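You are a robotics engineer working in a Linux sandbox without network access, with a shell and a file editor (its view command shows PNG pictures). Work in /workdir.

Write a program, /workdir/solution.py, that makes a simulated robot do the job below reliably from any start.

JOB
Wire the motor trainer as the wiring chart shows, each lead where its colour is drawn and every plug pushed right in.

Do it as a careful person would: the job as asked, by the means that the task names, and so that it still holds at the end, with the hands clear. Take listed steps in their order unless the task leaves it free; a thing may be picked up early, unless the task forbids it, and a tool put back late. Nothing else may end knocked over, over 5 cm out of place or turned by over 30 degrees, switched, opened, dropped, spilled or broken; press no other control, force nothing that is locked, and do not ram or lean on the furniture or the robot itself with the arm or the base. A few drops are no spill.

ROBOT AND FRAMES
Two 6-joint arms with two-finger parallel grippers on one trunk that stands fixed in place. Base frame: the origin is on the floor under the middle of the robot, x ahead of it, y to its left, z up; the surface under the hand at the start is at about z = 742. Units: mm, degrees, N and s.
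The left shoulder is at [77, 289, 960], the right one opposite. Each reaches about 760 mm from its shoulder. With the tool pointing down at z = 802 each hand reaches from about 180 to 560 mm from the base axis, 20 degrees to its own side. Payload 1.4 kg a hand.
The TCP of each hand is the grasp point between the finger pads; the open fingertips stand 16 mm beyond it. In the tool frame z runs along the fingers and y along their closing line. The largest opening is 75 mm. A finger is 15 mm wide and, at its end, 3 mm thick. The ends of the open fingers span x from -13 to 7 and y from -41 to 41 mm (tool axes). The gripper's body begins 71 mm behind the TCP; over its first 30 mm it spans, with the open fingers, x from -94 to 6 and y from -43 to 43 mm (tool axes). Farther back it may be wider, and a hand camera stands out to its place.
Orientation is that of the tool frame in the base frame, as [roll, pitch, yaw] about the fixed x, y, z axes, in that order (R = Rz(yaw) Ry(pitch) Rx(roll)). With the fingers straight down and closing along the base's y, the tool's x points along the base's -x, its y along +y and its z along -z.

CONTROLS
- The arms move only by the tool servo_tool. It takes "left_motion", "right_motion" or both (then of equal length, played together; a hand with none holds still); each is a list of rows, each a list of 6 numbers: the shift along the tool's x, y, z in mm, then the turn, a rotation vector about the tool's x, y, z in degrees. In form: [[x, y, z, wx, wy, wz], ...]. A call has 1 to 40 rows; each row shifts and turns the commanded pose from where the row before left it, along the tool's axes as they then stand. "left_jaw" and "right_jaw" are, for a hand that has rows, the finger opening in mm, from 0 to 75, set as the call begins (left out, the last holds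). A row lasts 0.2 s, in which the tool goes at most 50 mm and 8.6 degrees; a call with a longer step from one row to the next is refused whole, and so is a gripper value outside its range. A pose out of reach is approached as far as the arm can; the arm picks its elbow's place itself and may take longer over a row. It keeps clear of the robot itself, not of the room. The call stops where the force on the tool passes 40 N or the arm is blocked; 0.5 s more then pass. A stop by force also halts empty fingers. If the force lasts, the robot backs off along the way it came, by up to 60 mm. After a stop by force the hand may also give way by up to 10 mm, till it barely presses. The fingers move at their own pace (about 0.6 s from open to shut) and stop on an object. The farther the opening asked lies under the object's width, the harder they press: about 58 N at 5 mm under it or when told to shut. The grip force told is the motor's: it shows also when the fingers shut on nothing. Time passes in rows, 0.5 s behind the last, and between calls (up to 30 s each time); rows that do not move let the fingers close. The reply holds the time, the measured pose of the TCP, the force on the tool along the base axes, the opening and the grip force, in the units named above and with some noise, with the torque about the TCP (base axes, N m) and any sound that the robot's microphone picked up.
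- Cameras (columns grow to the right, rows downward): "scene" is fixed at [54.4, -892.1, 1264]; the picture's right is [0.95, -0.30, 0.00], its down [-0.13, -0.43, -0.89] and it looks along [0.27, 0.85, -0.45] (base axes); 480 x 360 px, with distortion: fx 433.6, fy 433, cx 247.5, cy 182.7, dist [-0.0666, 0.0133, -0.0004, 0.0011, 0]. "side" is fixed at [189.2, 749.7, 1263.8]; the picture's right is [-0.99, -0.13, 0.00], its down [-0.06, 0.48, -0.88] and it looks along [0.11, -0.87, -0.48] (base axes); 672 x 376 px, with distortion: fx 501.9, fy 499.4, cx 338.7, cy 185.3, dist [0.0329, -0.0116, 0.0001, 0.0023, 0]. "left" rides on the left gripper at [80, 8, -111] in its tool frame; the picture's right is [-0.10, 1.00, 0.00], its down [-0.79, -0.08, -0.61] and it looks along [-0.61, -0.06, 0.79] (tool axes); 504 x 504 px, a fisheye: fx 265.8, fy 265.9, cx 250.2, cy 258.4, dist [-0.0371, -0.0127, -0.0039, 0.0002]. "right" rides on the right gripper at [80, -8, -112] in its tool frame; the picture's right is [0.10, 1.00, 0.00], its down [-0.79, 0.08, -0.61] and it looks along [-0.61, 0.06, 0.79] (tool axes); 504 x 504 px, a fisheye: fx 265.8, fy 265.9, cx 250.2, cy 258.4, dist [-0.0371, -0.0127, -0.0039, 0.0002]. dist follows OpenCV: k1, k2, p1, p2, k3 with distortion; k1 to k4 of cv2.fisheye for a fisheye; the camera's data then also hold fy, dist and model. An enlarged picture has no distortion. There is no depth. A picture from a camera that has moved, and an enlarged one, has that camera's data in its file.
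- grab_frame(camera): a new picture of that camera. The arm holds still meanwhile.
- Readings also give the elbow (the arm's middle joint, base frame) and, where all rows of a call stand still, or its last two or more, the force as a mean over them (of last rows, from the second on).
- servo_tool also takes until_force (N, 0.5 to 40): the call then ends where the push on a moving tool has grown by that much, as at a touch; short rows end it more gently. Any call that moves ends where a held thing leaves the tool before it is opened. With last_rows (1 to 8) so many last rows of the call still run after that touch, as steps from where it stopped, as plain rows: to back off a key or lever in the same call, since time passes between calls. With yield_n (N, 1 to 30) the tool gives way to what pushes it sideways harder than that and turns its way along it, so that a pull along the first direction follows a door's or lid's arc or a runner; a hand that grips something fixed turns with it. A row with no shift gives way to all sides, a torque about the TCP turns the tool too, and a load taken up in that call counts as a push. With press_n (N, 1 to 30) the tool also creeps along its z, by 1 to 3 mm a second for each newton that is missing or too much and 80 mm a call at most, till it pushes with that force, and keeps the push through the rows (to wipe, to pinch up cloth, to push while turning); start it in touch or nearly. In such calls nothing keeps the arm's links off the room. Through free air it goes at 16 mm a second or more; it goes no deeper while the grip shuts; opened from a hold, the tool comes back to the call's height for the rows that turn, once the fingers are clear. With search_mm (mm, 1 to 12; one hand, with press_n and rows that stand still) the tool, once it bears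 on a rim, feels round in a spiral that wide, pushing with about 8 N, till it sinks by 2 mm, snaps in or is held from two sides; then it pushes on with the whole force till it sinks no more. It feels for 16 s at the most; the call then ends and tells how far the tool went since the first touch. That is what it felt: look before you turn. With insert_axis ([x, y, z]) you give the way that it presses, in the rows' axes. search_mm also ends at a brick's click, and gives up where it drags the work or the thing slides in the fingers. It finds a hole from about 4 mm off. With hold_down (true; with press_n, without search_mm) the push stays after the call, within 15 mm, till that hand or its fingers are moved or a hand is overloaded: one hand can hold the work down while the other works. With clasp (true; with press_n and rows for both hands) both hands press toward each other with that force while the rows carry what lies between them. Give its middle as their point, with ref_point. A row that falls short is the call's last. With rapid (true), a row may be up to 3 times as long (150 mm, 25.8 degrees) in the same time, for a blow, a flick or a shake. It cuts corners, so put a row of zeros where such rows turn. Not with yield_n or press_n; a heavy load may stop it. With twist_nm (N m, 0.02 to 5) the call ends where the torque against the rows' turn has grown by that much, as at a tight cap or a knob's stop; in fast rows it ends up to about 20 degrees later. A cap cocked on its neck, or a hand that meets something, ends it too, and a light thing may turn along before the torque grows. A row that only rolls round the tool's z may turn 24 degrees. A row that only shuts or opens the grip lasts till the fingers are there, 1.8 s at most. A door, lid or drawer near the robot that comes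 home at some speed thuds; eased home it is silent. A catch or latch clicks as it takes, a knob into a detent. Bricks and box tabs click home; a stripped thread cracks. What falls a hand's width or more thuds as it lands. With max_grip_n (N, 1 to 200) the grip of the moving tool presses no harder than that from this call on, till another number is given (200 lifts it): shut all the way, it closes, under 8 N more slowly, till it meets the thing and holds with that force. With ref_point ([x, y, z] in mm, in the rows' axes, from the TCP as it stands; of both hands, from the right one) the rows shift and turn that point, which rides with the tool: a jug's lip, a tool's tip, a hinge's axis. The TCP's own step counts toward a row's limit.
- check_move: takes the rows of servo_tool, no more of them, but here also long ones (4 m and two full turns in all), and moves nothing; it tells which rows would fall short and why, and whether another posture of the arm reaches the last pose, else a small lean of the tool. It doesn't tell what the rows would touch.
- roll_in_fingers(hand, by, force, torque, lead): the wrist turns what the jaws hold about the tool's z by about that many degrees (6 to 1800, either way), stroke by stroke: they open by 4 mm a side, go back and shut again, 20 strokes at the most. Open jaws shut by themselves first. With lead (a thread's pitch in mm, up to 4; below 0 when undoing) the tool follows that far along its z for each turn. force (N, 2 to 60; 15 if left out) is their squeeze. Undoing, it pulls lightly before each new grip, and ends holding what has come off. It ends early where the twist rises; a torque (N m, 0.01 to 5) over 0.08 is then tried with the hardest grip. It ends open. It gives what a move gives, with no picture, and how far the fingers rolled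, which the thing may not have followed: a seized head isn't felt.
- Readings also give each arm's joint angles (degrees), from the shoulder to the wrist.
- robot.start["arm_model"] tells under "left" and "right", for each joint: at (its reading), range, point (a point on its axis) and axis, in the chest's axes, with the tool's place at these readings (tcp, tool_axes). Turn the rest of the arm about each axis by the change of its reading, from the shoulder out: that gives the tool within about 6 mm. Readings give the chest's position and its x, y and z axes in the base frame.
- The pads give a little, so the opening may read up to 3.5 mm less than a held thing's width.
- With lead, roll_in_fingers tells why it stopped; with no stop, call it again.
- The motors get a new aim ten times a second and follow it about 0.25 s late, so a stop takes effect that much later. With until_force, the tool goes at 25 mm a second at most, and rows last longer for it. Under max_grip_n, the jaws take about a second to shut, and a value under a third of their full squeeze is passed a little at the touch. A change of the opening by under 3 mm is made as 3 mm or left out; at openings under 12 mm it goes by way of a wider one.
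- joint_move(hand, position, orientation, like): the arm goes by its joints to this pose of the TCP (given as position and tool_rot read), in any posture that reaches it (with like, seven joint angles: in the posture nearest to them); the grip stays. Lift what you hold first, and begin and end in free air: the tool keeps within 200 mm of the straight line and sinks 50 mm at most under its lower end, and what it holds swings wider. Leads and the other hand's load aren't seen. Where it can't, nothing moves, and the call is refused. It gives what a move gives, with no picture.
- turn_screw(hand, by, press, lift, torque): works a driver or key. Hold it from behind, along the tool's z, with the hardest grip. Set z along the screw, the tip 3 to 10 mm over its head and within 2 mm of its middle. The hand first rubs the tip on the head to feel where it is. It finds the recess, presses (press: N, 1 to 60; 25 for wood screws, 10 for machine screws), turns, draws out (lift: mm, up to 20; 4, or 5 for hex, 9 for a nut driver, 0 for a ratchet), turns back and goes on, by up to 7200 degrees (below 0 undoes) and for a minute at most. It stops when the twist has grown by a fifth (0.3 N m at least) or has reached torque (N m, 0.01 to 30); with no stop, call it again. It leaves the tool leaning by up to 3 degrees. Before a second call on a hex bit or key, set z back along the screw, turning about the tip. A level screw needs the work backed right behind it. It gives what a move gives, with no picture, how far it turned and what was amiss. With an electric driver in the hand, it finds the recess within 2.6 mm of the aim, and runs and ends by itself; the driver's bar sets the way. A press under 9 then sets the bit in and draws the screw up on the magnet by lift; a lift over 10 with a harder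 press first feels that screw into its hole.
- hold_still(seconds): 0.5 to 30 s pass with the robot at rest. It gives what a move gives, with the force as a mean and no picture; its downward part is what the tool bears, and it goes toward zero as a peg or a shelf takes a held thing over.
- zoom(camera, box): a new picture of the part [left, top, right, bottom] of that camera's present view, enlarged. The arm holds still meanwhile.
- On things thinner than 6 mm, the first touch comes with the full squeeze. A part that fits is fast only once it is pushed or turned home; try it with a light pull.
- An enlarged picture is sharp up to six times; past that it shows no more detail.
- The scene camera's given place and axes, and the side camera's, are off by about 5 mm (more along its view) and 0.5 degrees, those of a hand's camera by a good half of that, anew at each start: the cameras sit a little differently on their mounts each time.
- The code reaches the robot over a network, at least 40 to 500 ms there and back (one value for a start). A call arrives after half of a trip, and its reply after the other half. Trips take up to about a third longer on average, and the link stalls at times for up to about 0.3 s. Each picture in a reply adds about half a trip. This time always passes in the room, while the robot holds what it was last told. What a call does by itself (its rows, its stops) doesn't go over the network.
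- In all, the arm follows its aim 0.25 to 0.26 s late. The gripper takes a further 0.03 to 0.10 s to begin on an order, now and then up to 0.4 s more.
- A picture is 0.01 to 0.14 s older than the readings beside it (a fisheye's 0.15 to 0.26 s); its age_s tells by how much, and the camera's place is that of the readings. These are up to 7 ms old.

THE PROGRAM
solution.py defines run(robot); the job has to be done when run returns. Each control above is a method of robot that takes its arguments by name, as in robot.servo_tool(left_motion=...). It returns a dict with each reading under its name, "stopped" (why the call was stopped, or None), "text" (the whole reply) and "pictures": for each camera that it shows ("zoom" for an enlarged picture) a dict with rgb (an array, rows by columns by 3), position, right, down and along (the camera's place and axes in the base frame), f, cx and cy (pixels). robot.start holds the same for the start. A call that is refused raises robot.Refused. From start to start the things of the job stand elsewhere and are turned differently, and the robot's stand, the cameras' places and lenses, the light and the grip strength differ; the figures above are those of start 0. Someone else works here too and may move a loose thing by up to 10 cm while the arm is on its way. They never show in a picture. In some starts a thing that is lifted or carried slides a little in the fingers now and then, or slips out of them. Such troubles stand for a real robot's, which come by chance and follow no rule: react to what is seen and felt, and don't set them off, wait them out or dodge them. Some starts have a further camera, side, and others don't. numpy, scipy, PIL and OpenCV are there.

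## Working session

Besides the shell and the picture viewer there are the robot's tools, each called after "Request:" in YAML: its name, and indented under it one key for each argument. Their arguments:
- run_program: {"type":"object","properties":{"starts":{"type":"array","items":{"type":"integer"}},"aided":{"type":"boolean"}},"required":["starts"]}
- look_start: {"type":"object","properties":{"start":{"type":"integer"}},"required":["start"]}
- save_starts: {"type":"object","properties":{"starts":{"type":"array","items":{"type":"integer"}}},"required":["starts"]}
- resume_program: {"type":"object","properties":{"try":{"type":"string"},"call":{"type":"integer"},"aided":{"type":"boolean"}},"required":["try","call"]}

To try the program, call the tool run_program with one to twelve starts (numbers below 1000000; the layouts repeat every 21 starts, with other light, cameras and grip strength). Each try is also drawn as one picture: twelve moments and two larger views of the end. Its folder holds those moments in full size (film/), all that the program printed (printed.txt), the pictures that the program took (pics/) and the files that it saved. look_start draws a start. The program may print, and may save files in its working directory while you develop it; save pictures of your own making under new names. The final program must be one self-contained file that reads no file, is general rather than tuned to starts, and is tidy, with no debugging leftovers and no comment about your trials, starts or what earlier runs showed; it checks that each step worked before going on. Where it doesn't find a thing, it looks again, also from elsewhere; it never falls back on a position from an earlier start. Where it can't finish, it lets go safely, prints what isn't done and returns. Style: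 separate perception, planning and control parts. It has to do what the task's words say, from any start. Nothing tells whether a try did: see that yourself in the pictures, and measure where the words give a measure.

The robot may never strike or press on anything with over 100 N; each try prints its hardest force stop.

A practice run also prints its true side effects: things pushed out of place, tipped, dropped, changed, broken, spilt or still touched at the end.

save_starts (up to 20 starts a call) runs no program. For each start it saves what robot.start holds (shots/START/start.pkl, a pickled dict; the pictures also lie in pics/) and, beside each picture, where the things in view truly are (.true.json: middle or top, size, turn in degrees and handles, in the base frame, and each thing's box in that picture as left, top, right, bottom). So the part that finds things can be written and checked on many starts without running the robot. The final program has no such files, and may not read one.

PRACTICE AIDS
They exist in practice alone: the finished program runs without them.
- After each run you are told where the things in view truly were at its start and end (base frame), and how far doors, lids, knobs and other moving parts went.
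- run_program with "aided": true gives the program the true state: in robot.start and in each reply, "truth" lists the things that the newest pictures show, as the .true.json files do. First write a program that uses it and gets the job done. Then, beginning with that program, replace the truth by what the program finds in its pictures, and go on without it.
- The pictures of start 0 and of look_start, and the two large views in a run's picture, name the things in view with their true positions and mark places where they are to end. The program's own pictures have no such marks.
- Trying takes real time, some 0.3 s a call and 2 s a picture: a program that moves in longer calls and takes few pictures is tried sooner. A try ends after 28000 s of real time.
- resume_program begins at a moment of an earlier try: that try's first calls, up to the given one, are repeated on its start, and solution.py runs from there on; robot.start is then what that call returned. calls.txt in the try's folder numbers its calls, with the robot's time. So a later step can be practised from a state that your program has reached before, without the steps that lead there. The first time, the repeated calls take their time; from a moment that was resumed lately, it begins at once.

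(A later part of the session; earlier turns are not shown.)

```bash
cd /workdir && ls && wc -l src/*.py && cat src/z_job.py
```

```text
build.py
dev
e1.py
e2.py
ed.py
gs
lg
mont.py
pic.py
pics
pt
runs
shots
sm
solution.py
src
src_024
src_026
start0
stub.py
v
  221 src/a_geometry.py
  303 src/b_panel.py
   65 src/c_chart.py
  335 src/d_plugs.py
  139 src/h_room.py
  244 src/i_plans.py
  103 src/m_arm.py
  245 src/n_skills.py
  160 src/y_search.py
  189 src/z_job.py
 2004 total


# ---------------------------------------------------------------------------------------------
# The job
# ---------------------------------------------------------------------------------------------

class Job(Bench):
    """Wires lead after lead, then checks the whole panel and mends what is amiss."""

    def __init__(self, robot):
        super().__init__(robot)
        self.proud = {}   # the rise of the plugs that are in their sockets but not home
        self.grasps = []  # the poses in which the present plug was tried in vain
        self.shifts = 0   # how often it was laid down anew
        self.setbacks = 0

    def tether(self, colour):
        seated = [socket for socket in self.wiring.get(colour, []) if socket in self.room.plugged]
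        return self.room.socket(seated[0]) if seated else None

    def errand(self, name, colour, sockets, trail):
        """The errand for the socket that is nearest to a hand's side and in its reach, or None."""
        for socket in sorted(sockets, key=lambda socket: HANDS[name] * SOCKETS[socket, 0]):
            errand = Errand(colour, socket, self.tether(colour), trail)
            errand.swing = plan_swing(self.room, name, errand)
            if errand.swing is not None:
                return errand
        return None

    def plug_in(self, colour):
        """Takes one loose plug of a colour to a socket, or first to where it can be handled."""
        plugs = self.find_plugs(colour, (0, 35, -35)[self.setbacks % 3])
        names, plans = self.hands_for(plugs[0][:3, 3]), []
        for name, handicap in zip(names, (0, 3)):
            if all(plan.grasp.cost > 6 for plan in plans):
                plans += self.plan_picks(name, plugs, colour, handicap)
        if not plans or min(plan.grasp.cost for plan in plans) > 12 + 4 * self.shifts:
            if self.shift(names, plugs, colour):
                return
            if not plans:
                raise Setback(f"the {colour} plug can't be reached")
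        plan = min(plans, key=lambda plan: plan.cost)
        note("  grasp", plan.hand, plan.plug[:3, 3], "jaw", plan.grasp.jaw, "swing", plan.grasp.swing, "cost", plan.grasp.cost, "facing", azimuth(plan.grasp.pose[:3, 1]) - 90)  #dev
        hand = self.use(plan.hand)
        self.grasps.append(plan.grasp.pose)
        hand.pick(plan.grasp, plan.plug, colour)
        checkpoint(self, "picked", colour)  #dev
        for plug in plugs:
            if plan.errand.tether is None and not any(plug is other.plug for other in plans):
                hand.tow(plug[:3, 3])
        self.seat(hand, plan.errand)

    def plan_picks(self, name, plugs, colour, handicap):
        """A hand's ways to take some plugs. The one in the tighter spot is better taken first."""
        plans = []
        for plug in plugs:
            errand = self.errand(name, colour, self.open_sockets(colour), apply(plug, [0, 0, -60]))
            grasp = errand and plan_grasp(self.room, name, plug, errand, self.grasps)
            if grasp:
                cost = handicap + grasp.cost + min(self.room.elbow_room(plug[:3, 3]), 110) / 6
                plans.append(Pick(name, plug, grasp, errand, cost))
        return plans

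    def shift(self, names, plugs, colour):
        """Lays one of some awkwardly lying plugs down anew; tells whether there was a way to."""
        others = [plug for other in self.wiring if other != colour and self.open_sockets(other)
                  for plug in self.last_seen[other]]
        for name, plug in itertools.product(names, plugs):
            plan = plan_shift(self.room, name, plug, self.tether(colour), others, self.grasps)
            if plan:
                hand, (grasp, T) = self.use(name), plan
                note("TURN", name, grasp.swing, grasp.cost, "to", T[:3, 3])  #dev
                self.grasps.append(grasp.pose)
                self.shifts += 1
                hand.pick(grasp, plug, colour)
                hand.lay_down(T, self.tether(colour))
                self.last_seen[colour] = [T @ held_plug(grasp.swing)]
                return True
        return False

    def seat(self, hand, errand):
        """Swings the held plug pin-down, finds its socket with it and pushes it in."""
        missed = []
        for _ in range(5):
            if plan_facing(self.room, hand.hand, errand, hand.plug) is None:
                hand.pivot(errand)
            facing = hand.present(errand, missed)
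            if facing is None:
                continue
            checkpoint(self, "present", errand.colour, errand.socket)  #dev
            mouth = hand.find_socket(errand.socket, facing)
            if mouth is not None:
                self.drive_home(hand, mouth, errand)
                self.grasps, self.shifts = [], 0
                return
            missed.append(facing)
            if len(missed) == 2:
                break
        raise Setback("the pin doesn't find its socket")

    def drive_home(self, hand, mouth, errand):
        """Pushes a plug in, and notes from the sound and a look whether it is home."""
        socket, colour = errand.socket, errand.colour
        try:
            hand.push_home(mouth)
        finally:
            self.room.plugged[socket], self.proud[socket] = colour, 4.0
        rise, shows = hand.inspect(hand.picture(), socket, colour)
        note("  SEATED", colour, socket, "snap", hand.snapped, "rise", rise, shows, true_rise(self.room.socket(socket)))  #dev
        if hand.snapped if rise is None else rise < HOME_TOLERANCE:
            del self.proud[socket]
        elif rise is not None:
            self.proud[socket] = rise
        elif not shows:
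            del self.room.plugged[socket], self.proud[socket]
            raise Setback("the plug didn't stay in its socket")

    def push_again(self, socket):
        """Takes hold of a plug that stands out of its socket, and pushes it once more."""
        colour = self.room.plugged.pop(socket)
        try:
            for name in self.hands_for(self.room.socket(socket)):
                trail = apply(self.calibration.panel, [-300 * HANDS[name], 0, 0])
                errand = self.errand(name, colour, [socket], trail)
                if errand:
                    hand = self.use(name)
                    self.drive_home(hand, hand.take_standing(errand, self.proud[socket]), errand)
                    return
            raise Setback("the socket is out of reach")
        finally:
            if socket in self.proud:
                self.room.plugged[socket] = colour

    def check_all(self):
        for socket, rise in self.review().items():
            self.proud[socket] = rise
            if rise is None:
                del self.room.plugged[socket], self.proud[socket]

    def attempt(self, step, *arguments, colour=None):
        """Runs a step; after a setback the hands are emptied."""
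        try:
            step(*arguments)
        except (Setback, ValueError, cv2.error) as trouble:
            self.setbacks += 1
            setback(self, trouble)  #dev
            for hand in self.hands.values():
                hand.empty(self.tether(colour))

    def mend(self):
        for socket in list(self.proud) * 2:
            if socket in self.proud:
                self.attempt(self.push_again, socket)

    def wire(self):
        for _ in range(4):
            for colour in self.wiring:
                for _ in range(5):
                    if self.open_sockets(colour):
                        checkpoint(self, "plug", colour)  #dev
                        known = set(self.proud)
                        self.attempt(self.plug_in, colour, colour=colour)
                        if set(self.proud) - known:
                            self.mend()
            checkpoint(self, "review")  #dev
            self.attempt(self.check_all)
            if not self.undone():
                return
            self.mend()

    def undone(self):
        if not self.wiring:
            return ["the chart wasn't read, and nothing is wired"]
        return [f"the {colour} plug is not {'right ' * (socket in self.proud)}in {SOCKET_NAMES[socket]}"
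                for colour, sockets in self.wiring.items() for socket in sockets
                if socket in self.proud or socket not in self.room.plugged]


def run(robot):
    job = Job(robot)
    for _ in range(2):
        if not job.wiring or not all(hand.sightings for hand in job.hands.values()):
            job.attempt(job.survey)
    job.wire()
    for hand in job.hands.values():
        job.attempt(hand.park)
    note("GIVEUP", job.undone()) if job.undone() else note("DONE")  #dev
    for fault in job.undone():
        print("Not done:", fault)
```

```bash
cd /workdir && cat src/n_skills.py
```

```text
# ---------------------------------------------------------------------------------------------
# Control: what a hand does with a plug
# ---------------------------------------------------------------------------------------------

FIRM_GRIP, LOOSE_GRIP = 200, 4
TAUT_LEAD = 10.0  # the pull at which a carrying move ends
CROSSING_HEIGHT = PANEL_Z + 150
CARRYING_HEIGHT = PANEL_Z + 100


class Hand(Arm):
    """An arm that travels round things, and picks, pivots and seats plugs."""

    def __init__(self, robot, room, hand):
        super().__init__(robot, room, hand)
        self.plug = None    # the held plug's pose in the tool frame
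        self.origin = None  # the pose in which it was picked up, until it is in a socket

    def travel(self, goal, height=CROSSING_HEIGHT, **options):
        way = self.room.route(self.hand, self.pose, goal, max(self.gap, options.get("jaw", 0)), height)
        if way is None:
            raise Setback("there is no free way")
        self.go(*way, **options)

    def carry(self, goal, height, tether):
        """Travels with a plug; away from its lead's seated end, only as long as the lead is slack."""
        away = tether is not None and norm(goal[:3, 3] - tether) > max(150, norm(self.pose[:3, 3] - tether) + 20)
        self.travel(goal, height, mm=20, **({"until_force": TAUT_LEAD} if away else {}))

    def park(self):
        if norm(self.pose[:3, 3] - parking_pose(self.hand)[:3, 3]) > 40:
            self.travel(parking_pose(self.hand))

    def look(self, target, **view):
        """A picture of a target, or None if there is no way to get one."""
        T = plan_view(self.room, self.hand, target, **view)
        way = T is not None and self.room.route(self.hand, self.pose, T, 75, min(CROSSING_HEIGHT, T[2, 3] + 30))
        if not way:
            return None
        self.go(*way, jaw=75)
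        return self.picture()

    def sighted_pose(self):
        """The tool's true pose as a new picture shows it, and that picture."""
        wide = self.picture()
        return wide.pose @ inverse(self.calibration.mount[self.hand]), wide

    def check_hold(self):
        if not 8.5 < self.gap < 15:
            raise Setback("the plug isn't between the fingers")

    def last_look(self, grasp, plug, colour):
        """How far a plug lies from where it was seen. Its cable may hide it from one place."""
        for aside in ([0, 0, 0], [0, 12, -12], [0, -12, -12]):
            self.go(grasp.hover @ pose(np.eye(3), aside)) if any(aside) else self.travel(grasp.hover, jaw=grasp.jaw)
            close = self.close_up(self.picture(), plug[:3, 3], 35)
            fit = fit_plug([close], plug, colour, [2, 3, 1.5, 5, 4], reaches=(4, 2.5, 1.5, 0.8, 0.5))
            note("  hover", pose_step(inverse(plug) @ fit.plug), fit.body, presence(close, plug, colour))  #dev
            if fit.body >= 0.55:
                return fit.plug[:3, 3] - plug[:3, 3]
        if presence(close, plug, colour) < 0.2:
            raise Setback("the plug isn't where it was seen")
        return np.zeros(3)

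    def pick(self, grasp, plug, colour):
        T = shifted(grasp.pose, self.last_look(grasp, plug, colour))
        self.go(shifted(T, 14 * UP), mm=10)
        self.descend(T, PINCH, (8, 3, -2))
        note("  down", apply(self.pose, PINCH) - apply(T, PINCH), self.force)  #dev
        self.grip(0, LOOSE_GRIP, rows=10)
        if self.gap > 13.3:
            note("  reshut", self.gap)  #dev
            self.play([shifted(self.command, 3 * UP)] * 4, jaw=min(self.gap + 7, 75))
        self.grip(0, FIRM_GRIP, rows=3)
        note("  shut", apply(self.pose, PINCH) - apply(T, PINCH), self.gap, self.squeeze)  #dev
        self.plug = held_plug(grasp.swing)
        self.check_hold()
        self.origin = T
        self.go(shifted(T, 45 * UP), mm=12)
        self.check_hold()

    def lay_down(self, T, tether):
        self.carry(shifted(T, 25 * UP), CARRYING_HEIGHT - 20, tether)
        self.go(T, mm=6)
        self.let_go()

    def let_go(self):
        self.grip(max(RELEASE_JAW, min(self.gap + 10, 75)), rows=3)
        self.plug = self.origin = None
        self.go(self.room.above(self.hand, self.pose, self.pose[2, 3] + 45, RELEASE_JAW), mm=12)

    def empty(self, tether):
        """Puts a held plug back where it was picked up; one that is in a socket stays there."""
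        with contextlib.suppress(Setback):
            if self.origin is not None:
                self.grip(0, FIRM_GRIP, rows=2)
                self.check_hold()
                place = apply(self.origin, PINCH) - PLUG_RADIUS * UP
                self.lay_down(laying_pose(self.origin[:3, :3], self.plug, place), tether)
        with contextlib.suppress(Setback):
            if self.plug is not None:
                self.let_go()

    def tow(self, stuck):
        """Draws the other plug of the held lead away from a place."""
        T = plan_towing(self.room, self.hand, self.pose, stuck)
        note("TOW", stuck, None if T is None else T[:3, 3])  #dev
        if T is not None:
            self.travel(T, T[2, 3], mm=15)

    def pressing(self, goal, force, moment=(0, 0, 0)):
        """The command that sets the joints so far past a goal that the plug's tip pushes with a force."""
        read = self.calibration.reading_for(self.hand, goal)
        q, force = joints_for(self.hand, read), read[:3, :3] @ goal[:3, :3].T @ force
        return forward(self.hand, q + joint_give(self.hand, q, apply(self.plug, TIP), force, moment))

    def press(self, goal, force, rocking=0.0):
        """Pushes with the plug; a moment that rocks it all round frees a pin that binds askew."""
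        commands = blend(self.hand, self.command, self.pressing(goal, force), 4, 3)
        if rocking:
            commands += [self.pressing(goal, force, rocking * heading(a)) for a in range(0, 361, 40)] + commands[-1:]
        return self.play(commands + commands[-1:])

    def pivot(self, errand):
        """Swings the held plug pin-down against a wall of the trainer, in a loose grip."""
        plan = plan_pivot(self.room, self.hand, self.pose, self.plug, errand)
        if plan is None:
            raise Setback("no wall is in reach")
        note("PIVOT", swing_of(self.plug), "to", errand.swing, apply(inverse(self.calibration.panel), plan.away[:3, 3]))  #dev
        crosses = self.room.distance(np.linspace(self.pose[:3, 3], plan.near[0][:3, 3], 12)).min() < 25
        self.carry(plan.near[0], CARRYING_HEIGHT if crosses else plan.near[0][2, 3], errand.tether)
        self.go(plan.near[1], mm=10)
        self.grip(0, LOOSE_GRIP, rows=2)
        note("  loose", self.gap, self.squeeze)  #dev
        push = 1.5
        for stage in plan.along:
            for _ in range(3):
                self.check_hold()
                self.press(stage, push * plan.inward)
                lag = (apply(stage, PINCH) - apply(self.pose, PINCH)) @ plan.inward
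                note("    push", push, "lag", lag, pose_step(inverse(stage) @ self.pose), self.force)  #dev
                push = np.clip(push + 0.18 * lag, 0, 4.5 if lag < 6 else 7)
                if lag < 3:
                    break
        self.grip(0, FIRM_GRIP, rows=3)
        self.go(plan.away, mm=8)
        self.check_hold()
        short = np.sign(errand.swing - swing_of(self.plug)) * np.clip(1.6 * lag, -5, 50)
        self.plug = held_plug(errand.swing - short, slide_of(self.plug))

    def present(self, errand, tried):
        """Brings the held plug over its socket and measures how it sits.

        Gives the way to face, or None if the plug has to be swung again. Where a picture leaves a
        doubt, another is taken against another background.
        """
        context(socket=errand.socket, colour=errand.colour, hand=self.hand, calibration=self.calibration)  #dev
        pictures, tried = [], list(tried)
        for enough in (0.8, 0.7, 0.55):
            facing = plan_facing(self.room, self.hand, errand, self.plug, tried)
            if facing is None:
                return None
            T = shifted(seating_pose(self.room, errand.socket, facing, self.plug), (PIN_LENGTH + 18) * UP)
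            self.carry(T, T[2, 3] if pictures else CARRYING_HEIGHT, errand.tether)
            self.check_hold()
            tool, wide = self.sighted_pose()
            pictures.append(self.close_up(wide, apply(tool @ self.plug, [0, 0, 12]), 30).in_frame(tool))
            dump("held", pictures[-1], tool, self.plug)  #dev
            plug, sure = find_held_plug(pictures, errand.colour)
            note("  holds", swing_of(plug), "for", swing_of(self.plug), "facing", facing, apply(inverse(plug), PINCH), "sure", sure)  #dev
            if sure >= enough:
                self.plug = plug
                if swing_of(plug) > SEATING_SWINGS[0] and can_seat(self.room, self.hand, errand.socket, facing, plug):
                    return facing
            elif swing_of(plug) < 0 and len(pictures) > 1:
                self.plug = held_plug(-45, slide_of(self.plug))
                return None
            else:
                tried.append(facing)
        raise Setback("the plug can't be made out in the fingers")

    def find_socket(self, socket, facing):
        """Feels for the socket with the pin; gives the pose that has the tip at its mouth, or None."""
        self.snapped = False
        for ahead in (0, 0, 1.2, -1.2, 2.4, -2.4):
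            self.check_hold()
            aim = ahead * heading(facing) + PIN_LENGTH * UP
            self.go(shifted(seating_pose(self.room, socket, facing, self.plug), aim + 13 * UP), mm=8, degrees=3)
            tool, _ = self.sighted_pose()
            note("  line", ahead, pose_step(inverse(self.pose) @ tool))  #dev
            mouth = shifted(seating_pose(self.room, socket, facing, self.plug), aim) @ inverse(tool) @ self.pose
            self.descend(mouth, apply(self.plug, TIP), (8, 5, 2.5, 0, -3.5))
            self.press(shifted(mouth, -7 * UP), -4 * UP)
            if self.depth(mouth) > 2.5:
                self.press(shifted(mouth, -14 * UP), -10 * UP)
                if self.depth(mouth) > 6.5 or self.snapped:
                    self.origin = None
                    return mouth
            tool, wide = self.sighted_pose()  #dev
            note("  MISSED", apply(inverse(self.calibration.panel) @ tool @ self.plug, TIP) - SOCKETS[socket])  #dev
            dump("miss", self.close_up(wide, apply(tool @ self.plug, [0, 0, 14]), 28).in_frame(tool), tool, self.plug)  #dev
            self.go(shifted(mouth, 8 * UP), mm=6)
        return None

    def depth(self, mouth):
        """How far the plug's tip is under the panel."""
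        tip = apply(self.plug, TIP)
        note("    tip", apply(self.pose, tip) - apply(mouth, tip), self.force, self.reply.get("heard"))  #dev
        return (apply(mouth, tip) - apply(self.pose, tip))[2]

    def push_home(self, mouth):
        """Pushes harder and harder till the plug is heard to snap in, then lets go of it."""
        home = shifted(mouth, -PIN_LENGTH * UP)
        for force, rocking in ((16, 0), (17, 0.5), (17, 0.9), (20, 0.9), (23, 0.9), (26, 0.9), (30, 0.6), (34, 0)):
            played = self.press(home, -force * UP, rocking)
            self.depth(mouth)  #dev
            if played and self.snapped:
                self.press(home, -(force + 2) * UP)
            if self.snapped or not played:
                break
        self.press(self.pose, 0 * UP)
        self.let_go()

    def take_standing(self, errand, rise):
        """Grips a plug that stands in a socket; gives the pose that has its tip at the mouth."""
        plug = held_plug(errand.swing)
        facing = plan_facing(self.room, self.hand, errand, plug)
        if facing is None:
            raise Setback("the socket is out of reach")
        self.travel(shifted(seating_pose(self.room, errand.socket, facing, plug), (rise + 32) * UP), jaw=RELEASE_JAW)
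        tool, _ = self.sighted_pose()
        home = seating_pose(self.room, errand.socket, facing, plug) @ inverse(tool) @ self.pose
        self.descend(home, PINCH, rise + np.array([22, 12, 5, 0]))
        self.grip(0, FIRM_GRIP, rows=5)
        self.plug, self.snapped = plug, False
        self.check_hold()
        return shifted(home, PIN_LENGTH * UP)

    def inspect(self, wide, socket, colour):
        """From a picture just taken: how far a plug stands out, or None, and whether it shows at all."""
        close = self.close_up(wide, self.room.socket(socket) + 17 * UP, 30).in_frame(self.calibration.panel)
        dump("rise", close, socket, colour)  #dev
        return measure_rise(close, socket, colour), presence(close, standing_plug(socket, 3), colour) > 0.4
```

```bash
cd /workdir && cat src/i_plans.py src/h_room.py
```

```text
# ---------------------------------------------------------------------------------------------
# Planning: views, grasps, pivots and insertions
# ---------------------------------------------------------------------------------------------

GRASP_JAW, HOLD_JAW, RELEASE_JAW = 28.0, 12.0, 26.0
LEAD_LENGTH = 310.0
LEAD_REACH = 220.0   # the farthest that a held plug is taken from its lead's other socket
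PIVOT_DEPTH = 18.0   # of the pin's tip under the wall's top edge
PIVOT_SLANT = 18.0   # of the plug at the wall, with only its pin touching
PIVOT_LOSS = 6.0     # of the swing, as the pads spring back
SEATING_SWINGS = (5.0, 45.0)
SWING_COSTS = {-72: 4.5, -48: 1, 0: 1, 12: 0, 34: 0, 46: 2, 80: 2.5, 96: 4.5}


@dataclass
class Errand:
    """One plug's way into a socket.

    tether is the place of its lead's other plug once that is seated, trail a place toward which
    its cable trails, and swing the way in which it is best held.
    """
    colour: str
    socket: int
    tether: np.ndarray
    trail: np.ndarray
    swing: float = None


def cheapest(options, is_possible):
    """The first possible plan of (cost, plan) pairs, by rising cost."""
    return next((plan for _, plan in sorted(options, key=lambda o: o[0]) if is_possible(plan)), None)


def outward(hand, place):
    return azimuth(place - shoulder(hand))


def plan_view(room, hand, target, facing=None, steepness=22, distance=280):
    """A pose that sees a target about as asked, or as near to that as the room allows."""
    facing = outward(hand, target) if facing is None else facing
    options = [(abs(turn) / 30 + abs(lean) / 10 + farther / 50,
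                viewpoint(room.calibration, hand, target, facing + turn, steepness + lean, distance + farther))
               for turn in (0, -30, 30, -60, 60, -90, 90) for lean in (0, -10, -20, -30, 10, 20, 30)
               for farther in (0, 40, 80)]
    return cheapest(options, lambda T: room.reaches(hand, T, 6) and room.clearance(hand, T, 75) > 22
                    and T[2, 3] > PANEL_Z + 70)


@dataclass
class Grasp:
    """The tool's pose and opening round a plug, and the swing with which it will be held."""
    pose: np.ndarray
    jaw: float
    swing: float
    cost: float

    @property
    def hover(self):
        return shifted(self.pose, 35 * UP)


@dataclass
class Pick:
    """Which hand takes which plug, how and where to."""
    hand: str
    plug: np.ndarray
    grasp: Grasp
    errand: Errand
    cost: float


def grasps_of(plug, tried):
    """Grasps across a plug's rear half; the shutting fingers square a plug that lies askew."""
    tried = [T for T in tried if norm(T[:3, 3] - plug[:3, 3]) < 35]
    for turn, tilt, spin in itertools.product(np.arange(0, 360, 7.5), range(42, -25, -6), range(-21, 22, 7)):
        R = rot_z(azimuth(plug[:3, 2]) + turn) @ rot_x(spin) @ rot_y(180 - tilt)
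        axis = plug[:3, 2] @ R
        askew = abs(axis[1])
        if askew < 0.8:
            place = apply(plug, [0, 0, 1 - PINCH_BEHIND_MIDDLE + 10 * askew]) + UP * 9 * abs(sin(spin))
            cost = (askew * 5) ** 2 + (spin / 9) ** 2 + abs(tilt - 30) / 100 + max(0, -tilt) / 8
            cost += sum(max(0, 4 - 8 * np.linalg.norm(R - T[:3, :3])) for T in tried)
            for narrower in (0, 7):
                yield Grasp(pose(R, place - R @ PINCH), GRASP_JAW - narrower + 22 * askew,
                            atan2(axis[0], axis[2]), cost + narrower / 3)


def can_grasp(room, hand, grasp):
    return all(room.clearance(hand, T, grasp.jaw) > 4 and room.reaches(hand, T) for T in (grasp.pose, grasp.hover))


def plan_grasp(room, hand, plug, errand, tried):
    """A grasp in which the plug can be seated, or from which it can be swung pin-down."""

    @functools.cache
    def leads_on(swing):
        return bool(plan_facing(room, hand, errand, held_plug(swing)) is not None
                    or plan_pivot(room, hand, plug, held_plug(swing), errand))

    grasps = [grasp for grasp in grasps_of(plug, tried) if min(SWING_COSTS) < grasp.swing < max(SWING_COSTS)]
    for grasp in grasps:
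        grasp.cost += np.interp(grasp.swing, list(SWING_COSTS), list(SWING_COSTS.values()))
    return cheapest([(grasp.cost, grasp) for grasp in grasps],
                    lambda grasp: can_grasp(room, hand, grasp) and leads_on(4 * round(grasp.swing / 4)))


def crowding(room, T, camera, target):
    """A cost for standing plugs and their cables being near the hand or in its line of sight."""
    if not room.plugged:
        return 0.0
    local = inverse(room.calibration.panel) @ T
    posts = np.array([SOCKETS[s] + z * UP for s in room.plugged for z in (10, 30, 50, 70)])
    eye, target = apply(local, camera[:3, 3]), apply(inverse(room.calibration.panel), target)
    sight = target + np.linspace(0, 0.8, 16)[:, None] * (eye - target)
    balls = np.vstack([FINGER_BALLS, BODY_BALLS])
    near = (norm(apply(local, balls[:, :3])[:, None] - posts) - balls[:, 3:]).min()
    return max(0.0, 22 - norm(sight[:, None] - posts).min()) / 4 + max(0.0, 32 - near) / 8


def seating_pose(room, socket, facing, plug):
    """The tool's pose that holds a plug upright and home in a socket."""
    home = apply(room.calibration.panel, standing_plug(socket)[:3, 3])
    return pose(rot_z(facing) @ rot_y(180), home) @ inverse(plug)


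def can_seat(room, hand, socket, facing, plug):
    T = seating_pose(room, socket, facing, plug)
    return all(room.clearance(hand, U, RELEASE_JAW) > 5 and room.reaches(hand, U)
               for U in (T, shifted(T, 45 * UP)))


def seating_options(room, hand, errand, plug):
    """(cost, facing) pairs. The wrist should bear the push, and the cable not hide the plug."""
    place = room.socket(errand.socket)
    for facing in outward(hand, place) + np.arange(-100, 101, 10):
        T = seating_pose(room, errand.socket, facing, plug)
        q = joints_for(hand, T)
        give = joint_give(hand, q, apply(plug, TIP), -25 * UP)
        aside = abs(wrap(facing - azimuth(place - errand.trail)))
        yield (norm(give[3:]) / 6 + max(0, 15 - joint_margin(q)) / 3 + max(0, 15 - joint_margin(q + give)) / 3
               + crowding(room, T, room.calibration.mount[hand], place)
               + max(0, 45 - aside) / 12 + max(0, aside - 80) / 40), facing


def plan_facing(room, hand, errand, plug, tried=()):
    """The best way to face while a held plug is seated, away from the ways already tried."""
    if not SEATING_SWINGS[0] < swing_of(plug) < SEATING_SWINGS[1]:
        return None
    options = [(cost + sum(max(0, 30 - abs(facing - other)) / 5 for other in tried), facing)
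               for cost, facing in seating_options(room, hand, errand, plug)]
    return cheapest(options, lambda facing: can_seat(room, hand, errand.socket, facing, plug))


def plan_swing(room, hand, errand):
    """The swing with which a plug is best held for a socket, with some leeway if possible."""
    options = [(cost + abs(swing - 20) / 8 + (6 - leeway), (facing, swing, leeway))
               for swing in range(12, 41, 4) for cost, facing in seating_options(room, hand, errand, held_plug(swing))
               for leeway in (6, 3, 0)]
    plan = cheapest(options, lambda p: all(can_seat(room, hand, errand.socket, p[0], held_plug(p[1] + off))
                                           for off in (-p[2], p[2] / 2)))
    return None if plan is None else plan[1]


@dataclass
class Pivot:
    """Poses that lead up to a wall, press the pin on it while the hand tilts, and back off."""
    inward: np.ndarray
    near: list
    along: list
    away: np.ndarray


def pivot_at(wall, inward, plug, wanted):
    """The hand faces the wall to raise a plug's swing, and backs against it to lower it."""
    swing, lever = swing_of(plug), norm(apply(plug, TIP) - PINCH)
    sense = np.sign(wanted - swing)

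    def at(slant, tilt, back=0.0):
        pinch = wall - heading(inward) * (lever * sin(slant) + 2 + back) + UP * lever * cos(slant)
        return hand_pose(pinch, inward + 90 - 90 * sense, tilt, 0, PINCH)

    last = wanted + sense * (PIVOT_SLANT + PIVOT_LOSS)
    slant = min(np.clip(abs(swing - 6) - 18, 42, 54), abs(last - swing))
    first = swing + sense * slant
    return Pivot(heading(inward), [shifted(at(slant, first, 18), 25 * UP), at(slant, first, 5)],
                 [at(PIVOT_SLANT, tilt) for tilt in np.linspace(first, last, 4)],
                 shifted(at(PIVOT_SLANT, last, 14), 12 * UP))


def plan_pivot(room, hand, start, plug, errand):
    """The poses for a pivot at the handiest free stretch of the trainer's walls."""
    panel, (half_x, half_y) = room.calibration.panel, PANEL_HALF
    sites = [([side * half_x, y], [-side, 0]) for side in (-1, 1) for y in range(-80, 81, 10)]
    sites += [([x, -half_y], [0, 1]) for x in range(-125, 126, 25)]
    options = []
    for (spot, inward), skew in itertools.product(sites, (0, -12, 12, -24, 24)):
        wall = apply(panel, [*spot, -PIVOT_DEPTH])
        if errand.tether is None or norm(wall - errand.tether) < LEAD_REACH:
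            pivot = pivot_at(wall, azimuth(panel[:3, :2] @ inward) + skew, plug, errand.swing)
            near = min([norm(SOCKETS[s, :2] - spot) for s in room.plugged], default=60)
            turn = wrap(azimuth(pivot.away[:3, 1]) - azimuth(start[:3, 1]))
            way = norm(wall - start[:3, 3]) + norm(wall - room.socket(errand.socket))
            options.append((way / 60 + abs(skew) / 8 + max(0, 60 - near) / 8 + abs(turn) / 45, pivot))
    return cheapest(options, lambda pivot: all(
        room.clearance(hand, T, HOLD_JAW) > 5 and room.reaches(hand, T, 6)
        for T in (pivot.along[0], pivot.along[-1], *pivot.near, pivot.away)))


def laying_pose(R, plug, place):
    """The tool's pose, turned as R, that sets a held plug down on a place."""
    T = pose(R, place - R @ PINCH)
    lowest = min(apply(T @ plug, TIP)[2] - 2, *apply(T, [[7, 0, 16], [-5, 0, 16]])[:, 2])
    return shifted(T, (place[2] + 1 - lowest) * UP)


def plan_shift(room, hand, plug, tether, others, tried):
    """A grasp and a laying pose that take a plug from a tight spot out into the open."""
    grasp = cheapest([(grasp.cost, grasp) for grasp in grasps_of(plug, tried)],
                     lambda grasp: can_grasp(room, hand, grasp))
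    options = []
    for x, y in itertools.product((200, 230, 260, 290), range(-90, 61, 30)) if grasp else ():
        place = apply(room.calibration.panel, [-HANDS[hand] * x, y, TABLE_Z - PANEL_Z])
        if norm(place - plug[:3, 3]) > 40 and (tether is None or norm(place - tether) < LEAD_REACH + 30):
            near = min([norm(other[:3, 3] - place) for other in others], default=70)
            cost = max(0, 70 - near) / 12 + max(0, 130 - room.elbow_room(place)) / 15 + abs(place[0] - 370) / 100
            astray = azimuth(grasp.pose[:3, :3] @ held_plug(grasp.swing)[:3, 2]) - outward(hand, place)
            options += [(cost + abs(turn) / 90 + max(0, abs(wrap(astray + turn)) - 50) / 20,
                         laying_pose(rot_z(turn) @ grasp.pose[:3, :3], held_plug(grasp.swing), place))
                        for turn in range(-120, 121, 30)]
    T = cheapest(options, lambda T: room.clearance(hand, T, GRASP_JAW) > 6 and room.reaches(hand, T, 4))
    return None if T is None else (grasp, T)


def plan_towing(room, hand, T, stuck):
    """Where to take a held plug so that it draws its lead's other plug out into the open."""
    panel, options = room.calibration.panel, []
    for x, y in itertools.product(range(200, 521, 40), range(-240, 121, 40)):
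        place = apply(panel, [-HANDS[hand] * x, y, 40])
        if norm(stuck - place) > LEAD_LENGTH + 30:
            drawn = np.r_[(place + LEAD_LENGTH * unit(stuck - place))[:2], TABLE_Z + PLUG_RADIUS]
            options.append((-min(room.elbow_room(drawn), 90) + norm(place - T[:3, 3]) / 40, pose(T[:3, :3], place)))
    return cheapest(options, lambda T: room.reaches(hand, T, 4) and room.clearance(hand, T, HOLD_JAW) > 12)


# ---------------------------------------------------------------------------------------------
# Planning: free space and paths
# ---------------------------------------------------------------------------------------------

# Balls that fill the hand, in the tool frame: x, y, z, radius. A finger's y counts from its pad.
FINGER_BALLS = np.array([[5, 1.5, 14, 2], [-3, 1.5, 14, 2], [-11, 3, 4, 3], [2, 5, -5, 5],
                         [-27, 5, -12, 5], [-42, 7, -27, 7], [-2, 10, -40, 10], [-57, 9, -42, 9]])
BODY_BALLS = np.array([[x, y, z, r] for x, z, r in ((-85, -62, 10), (-84, -84, 10), (-4, -84, 10))
                       for y in (-33, 0, 33)]
                      + [[-44, -20, -92, 24], [-44, 20, -92, 24], [-44, 0, -130, 36],
                         [85, 0, -118, 22], [40, 0, -128, 15]], float)


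def box_distance(points, low, high):
    beyond = np.maximum(np.asarray(low) - points, points - np.asarray(high))
    return norm(np.maximum(beyond, 0)) + np.minimum(beyond.max(-1), 0)


def blend(hand, start, goal, mm, degrees):
    """Poses along a straight leg, with the wrist's joints turning evenly."""
    q0, q1 = joints_for(hand, start), joints_for(hand, goal)
    shift = goal[:3, 3] - start[:3, 3]
    turn = max(np.abs(q1 - q0)[3:].max(), norm(rot_vector(start[:3, :3].T @ goal[:3, :3])))
    count = int(max(1, np.ceil(norm(shift) / mm), np.ceil(turn / degrees)))
    while True:
        poses = [pose(forward(hand, q0 + share * (q1 - q0))[:3, :3], start[:3, 3] + share * shift)
                 for share in np.arange(1, count) / count] + [goal]
        if all(norm(rot_vector(a[:3, :3].T @ b[:3, :3])) < 8.4 for a, b in zip([start] + poses, poses)):
            return poses
        count += 1 + count // 4


def path(hand, poses, mm, degrees):
    return [T for a, b in zip(poses, poses[1:]) for T in blend(hand, a, b, mm, degrees)]


class Room:
    """What the hands have to keep clear of."""

    MOUNT = ([-300, -470, 825], [165, 470, 900])
    MOTOR = ([78, -12, 0], [120, 72, 38])
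    CHART = ([-214, -190, -100], [214, 165, 4])
    WALL_BEHIND_CHART = 42.0
    EDGE_BEFORE_CHART = 340.0

    def __init__(self, calibration):
        self.calibration = calibration
        self.plugged = {}
        self.chart = None

    def chart_pose(self):
        """As measured, or else about where a chart behind the trainer would stand."""
        if self.chart is not None:
            return self.chart
        return pose(CHART_TURN, self.calibration.panel[:3, 3] + [165, -20, 135])

    def socket(self, index):
        return apply(self.calibration.panel, SOCKETS[index])

    def distance(self, points, may_touch=0.0):
        """From points to the nearest thing; may_touch is added for the table and the panel."""
        local = apply(inverse(self.calibration.panel), points)
        raised = local + np.multiply.outer(may_touch, UP)
        on_chart = apply(inverse(self.chart_pose()), points)
        distances = [raised[:, 2] + PANEL_Z - TABLE_Z,
                     box_distance(raised, [*-PANEL_HALF, -100], [*PANEL_HALF, 0]),
                     box_distance(local, *self.MOTOR), box_distance(points, *self.MOUNT),
                     box_distance(on_chart, *self.CHART),
                     self.chart_pose()[0, 3] + self.WALL_BEHIND_CHART - points[:, 0]]
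        for socket in self.plugged:
            distances.append(box_distance(local - SOCKETS[socket], [0, 0, 0], [0, 0, 40]) - 6)
        return np.min(distances, 0)

    def is_free(self, place):
        """Whether a loose plug's middle can be at a place."""
        return self.distance(place[None])[0] > 1

    def elbow_room(self, place):
        """How far a place on the table lies from its edge and from what stands round it."""
        local = apply(inverse(self.calibration.panel), place)
        chart = self.chart_pose()[:2, 3]
        return min(box_distance(local[:2], -PANEL_HALF, PANEL_HALF) + 30, place[0] - self.MOUNT[1][0],
                   box_distance(place[:2] - chart, [-35, self.CHART[0][0]], [99, self.CHART[1][0]]),
                   chart[0] + self.WALL_BEHIND_CHART - place[0], place[0] - chart[0] + self.EDGE_BEFORE_CHART + 30)

    def clearance(self, hand, T, jaw):
        """How far the arm stays from everything; the fingertips may reach down to a surface."""
        _, joints, axes = chain(hand, joints_for(hand, T))
        finger = FINGER_BALLS + [0, jaw / 2, 0, 0]
        balls = np.vstack([finger, finger * [1, -1, 1, 1], BODY_BALLS])
        points = np.vstack([apply(T, balls[:, :3]), joints[3], joints[4], joints[2:4].mean(0),
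                            joints[4] + 65 * HANDS[hand] * axes[4]])
        radii = np.r_[balls[:, 3], 45, 42, 40, 42]
        may_touch = np.where(np.arange(len(points)) < 2 * len(finger), 12.0, 0.0)
        return (self.distance(points, may_touch) - radii).min()

    def reaches(self, hand, T, margin=3.0):
        return joint_margin(joints_for(hand, self.calibration.reading_for(hand, T))) > margin

    def slack(self, hand, poses, jaw):
        """The least of clearance and joint margin along a path through poses."""
        return min(min(self.clearance(hand, T, jaw), joint_margin(joints_for(hand, T)) + 8)
                   for T in path(hand, poses, 25, 8))

    def above(self, hand, T, height, jaw):
        """A pose over another at a height, drawn toward open space where it has to be."""
        lifted = shifted(T, UP * max(0.0, height - T[2, 3]))
        open_space = np.array([330.0, 0.6 * lifted[1, 3], lifted[2, 3]])
        options = [eased(hand, shifted(lifted, unit(open_space - lifted[:3, 3]) * d)) for d in range(0, 141, 20)]
        return max(options, key=lambda T: min(self.clearance(hand, T, jaw), 25,
                                              joint_margin(joints_for(hand, T)) + 20))

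    def route(self, hand, start, goal, jaw, height):
        """Poses that lead from start to goal, crossing at a height or over it."""
        wanted = min(12.0, self.clearance(hand, start, jaw), self.clearance(hand, goal, jaw)) - 3
        routes = []
        for level in (height, height + 40, height + 90):
            poses = [self.above(hand, start, level, jaw), self.above(hand, goal, level, jaw), goal]
            middle = hand_pose(np.array([340.0, (start[1, 3] + goal[1, 3]) / 2, level + 20]), 0, 15)
            for way in (poses, [poses[0], middle, *poses[1:]]):
                routes.append((self.slack(hand, [start, *way], jaw), way))
                if routes[-1][0] > min(wanted, 7):
                    return way
        slack, way = max(routes, key=lambda route: route[0])
        note("  tight route", slack, wanted)  #dev
        return way if slack > min(wanted, 0) else None


def parking_pose(hand):
    return hand_pose(np.array([270.0, 420.0 * HANDS[hand], 1000.0]), 0)


def viewpoint(calibration, hand, target, facing, steepness, distance):
    """The pose from which the hand's camera sees a target clear of the fingers."""
    ahead = 12
    point = calibration.mount[hand][:3, 3] + distance * np.array([-sin(ahead), 0, cos(ahead)])
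    return hand_pose(target, facing, steepness - ahead, 0, point)
```

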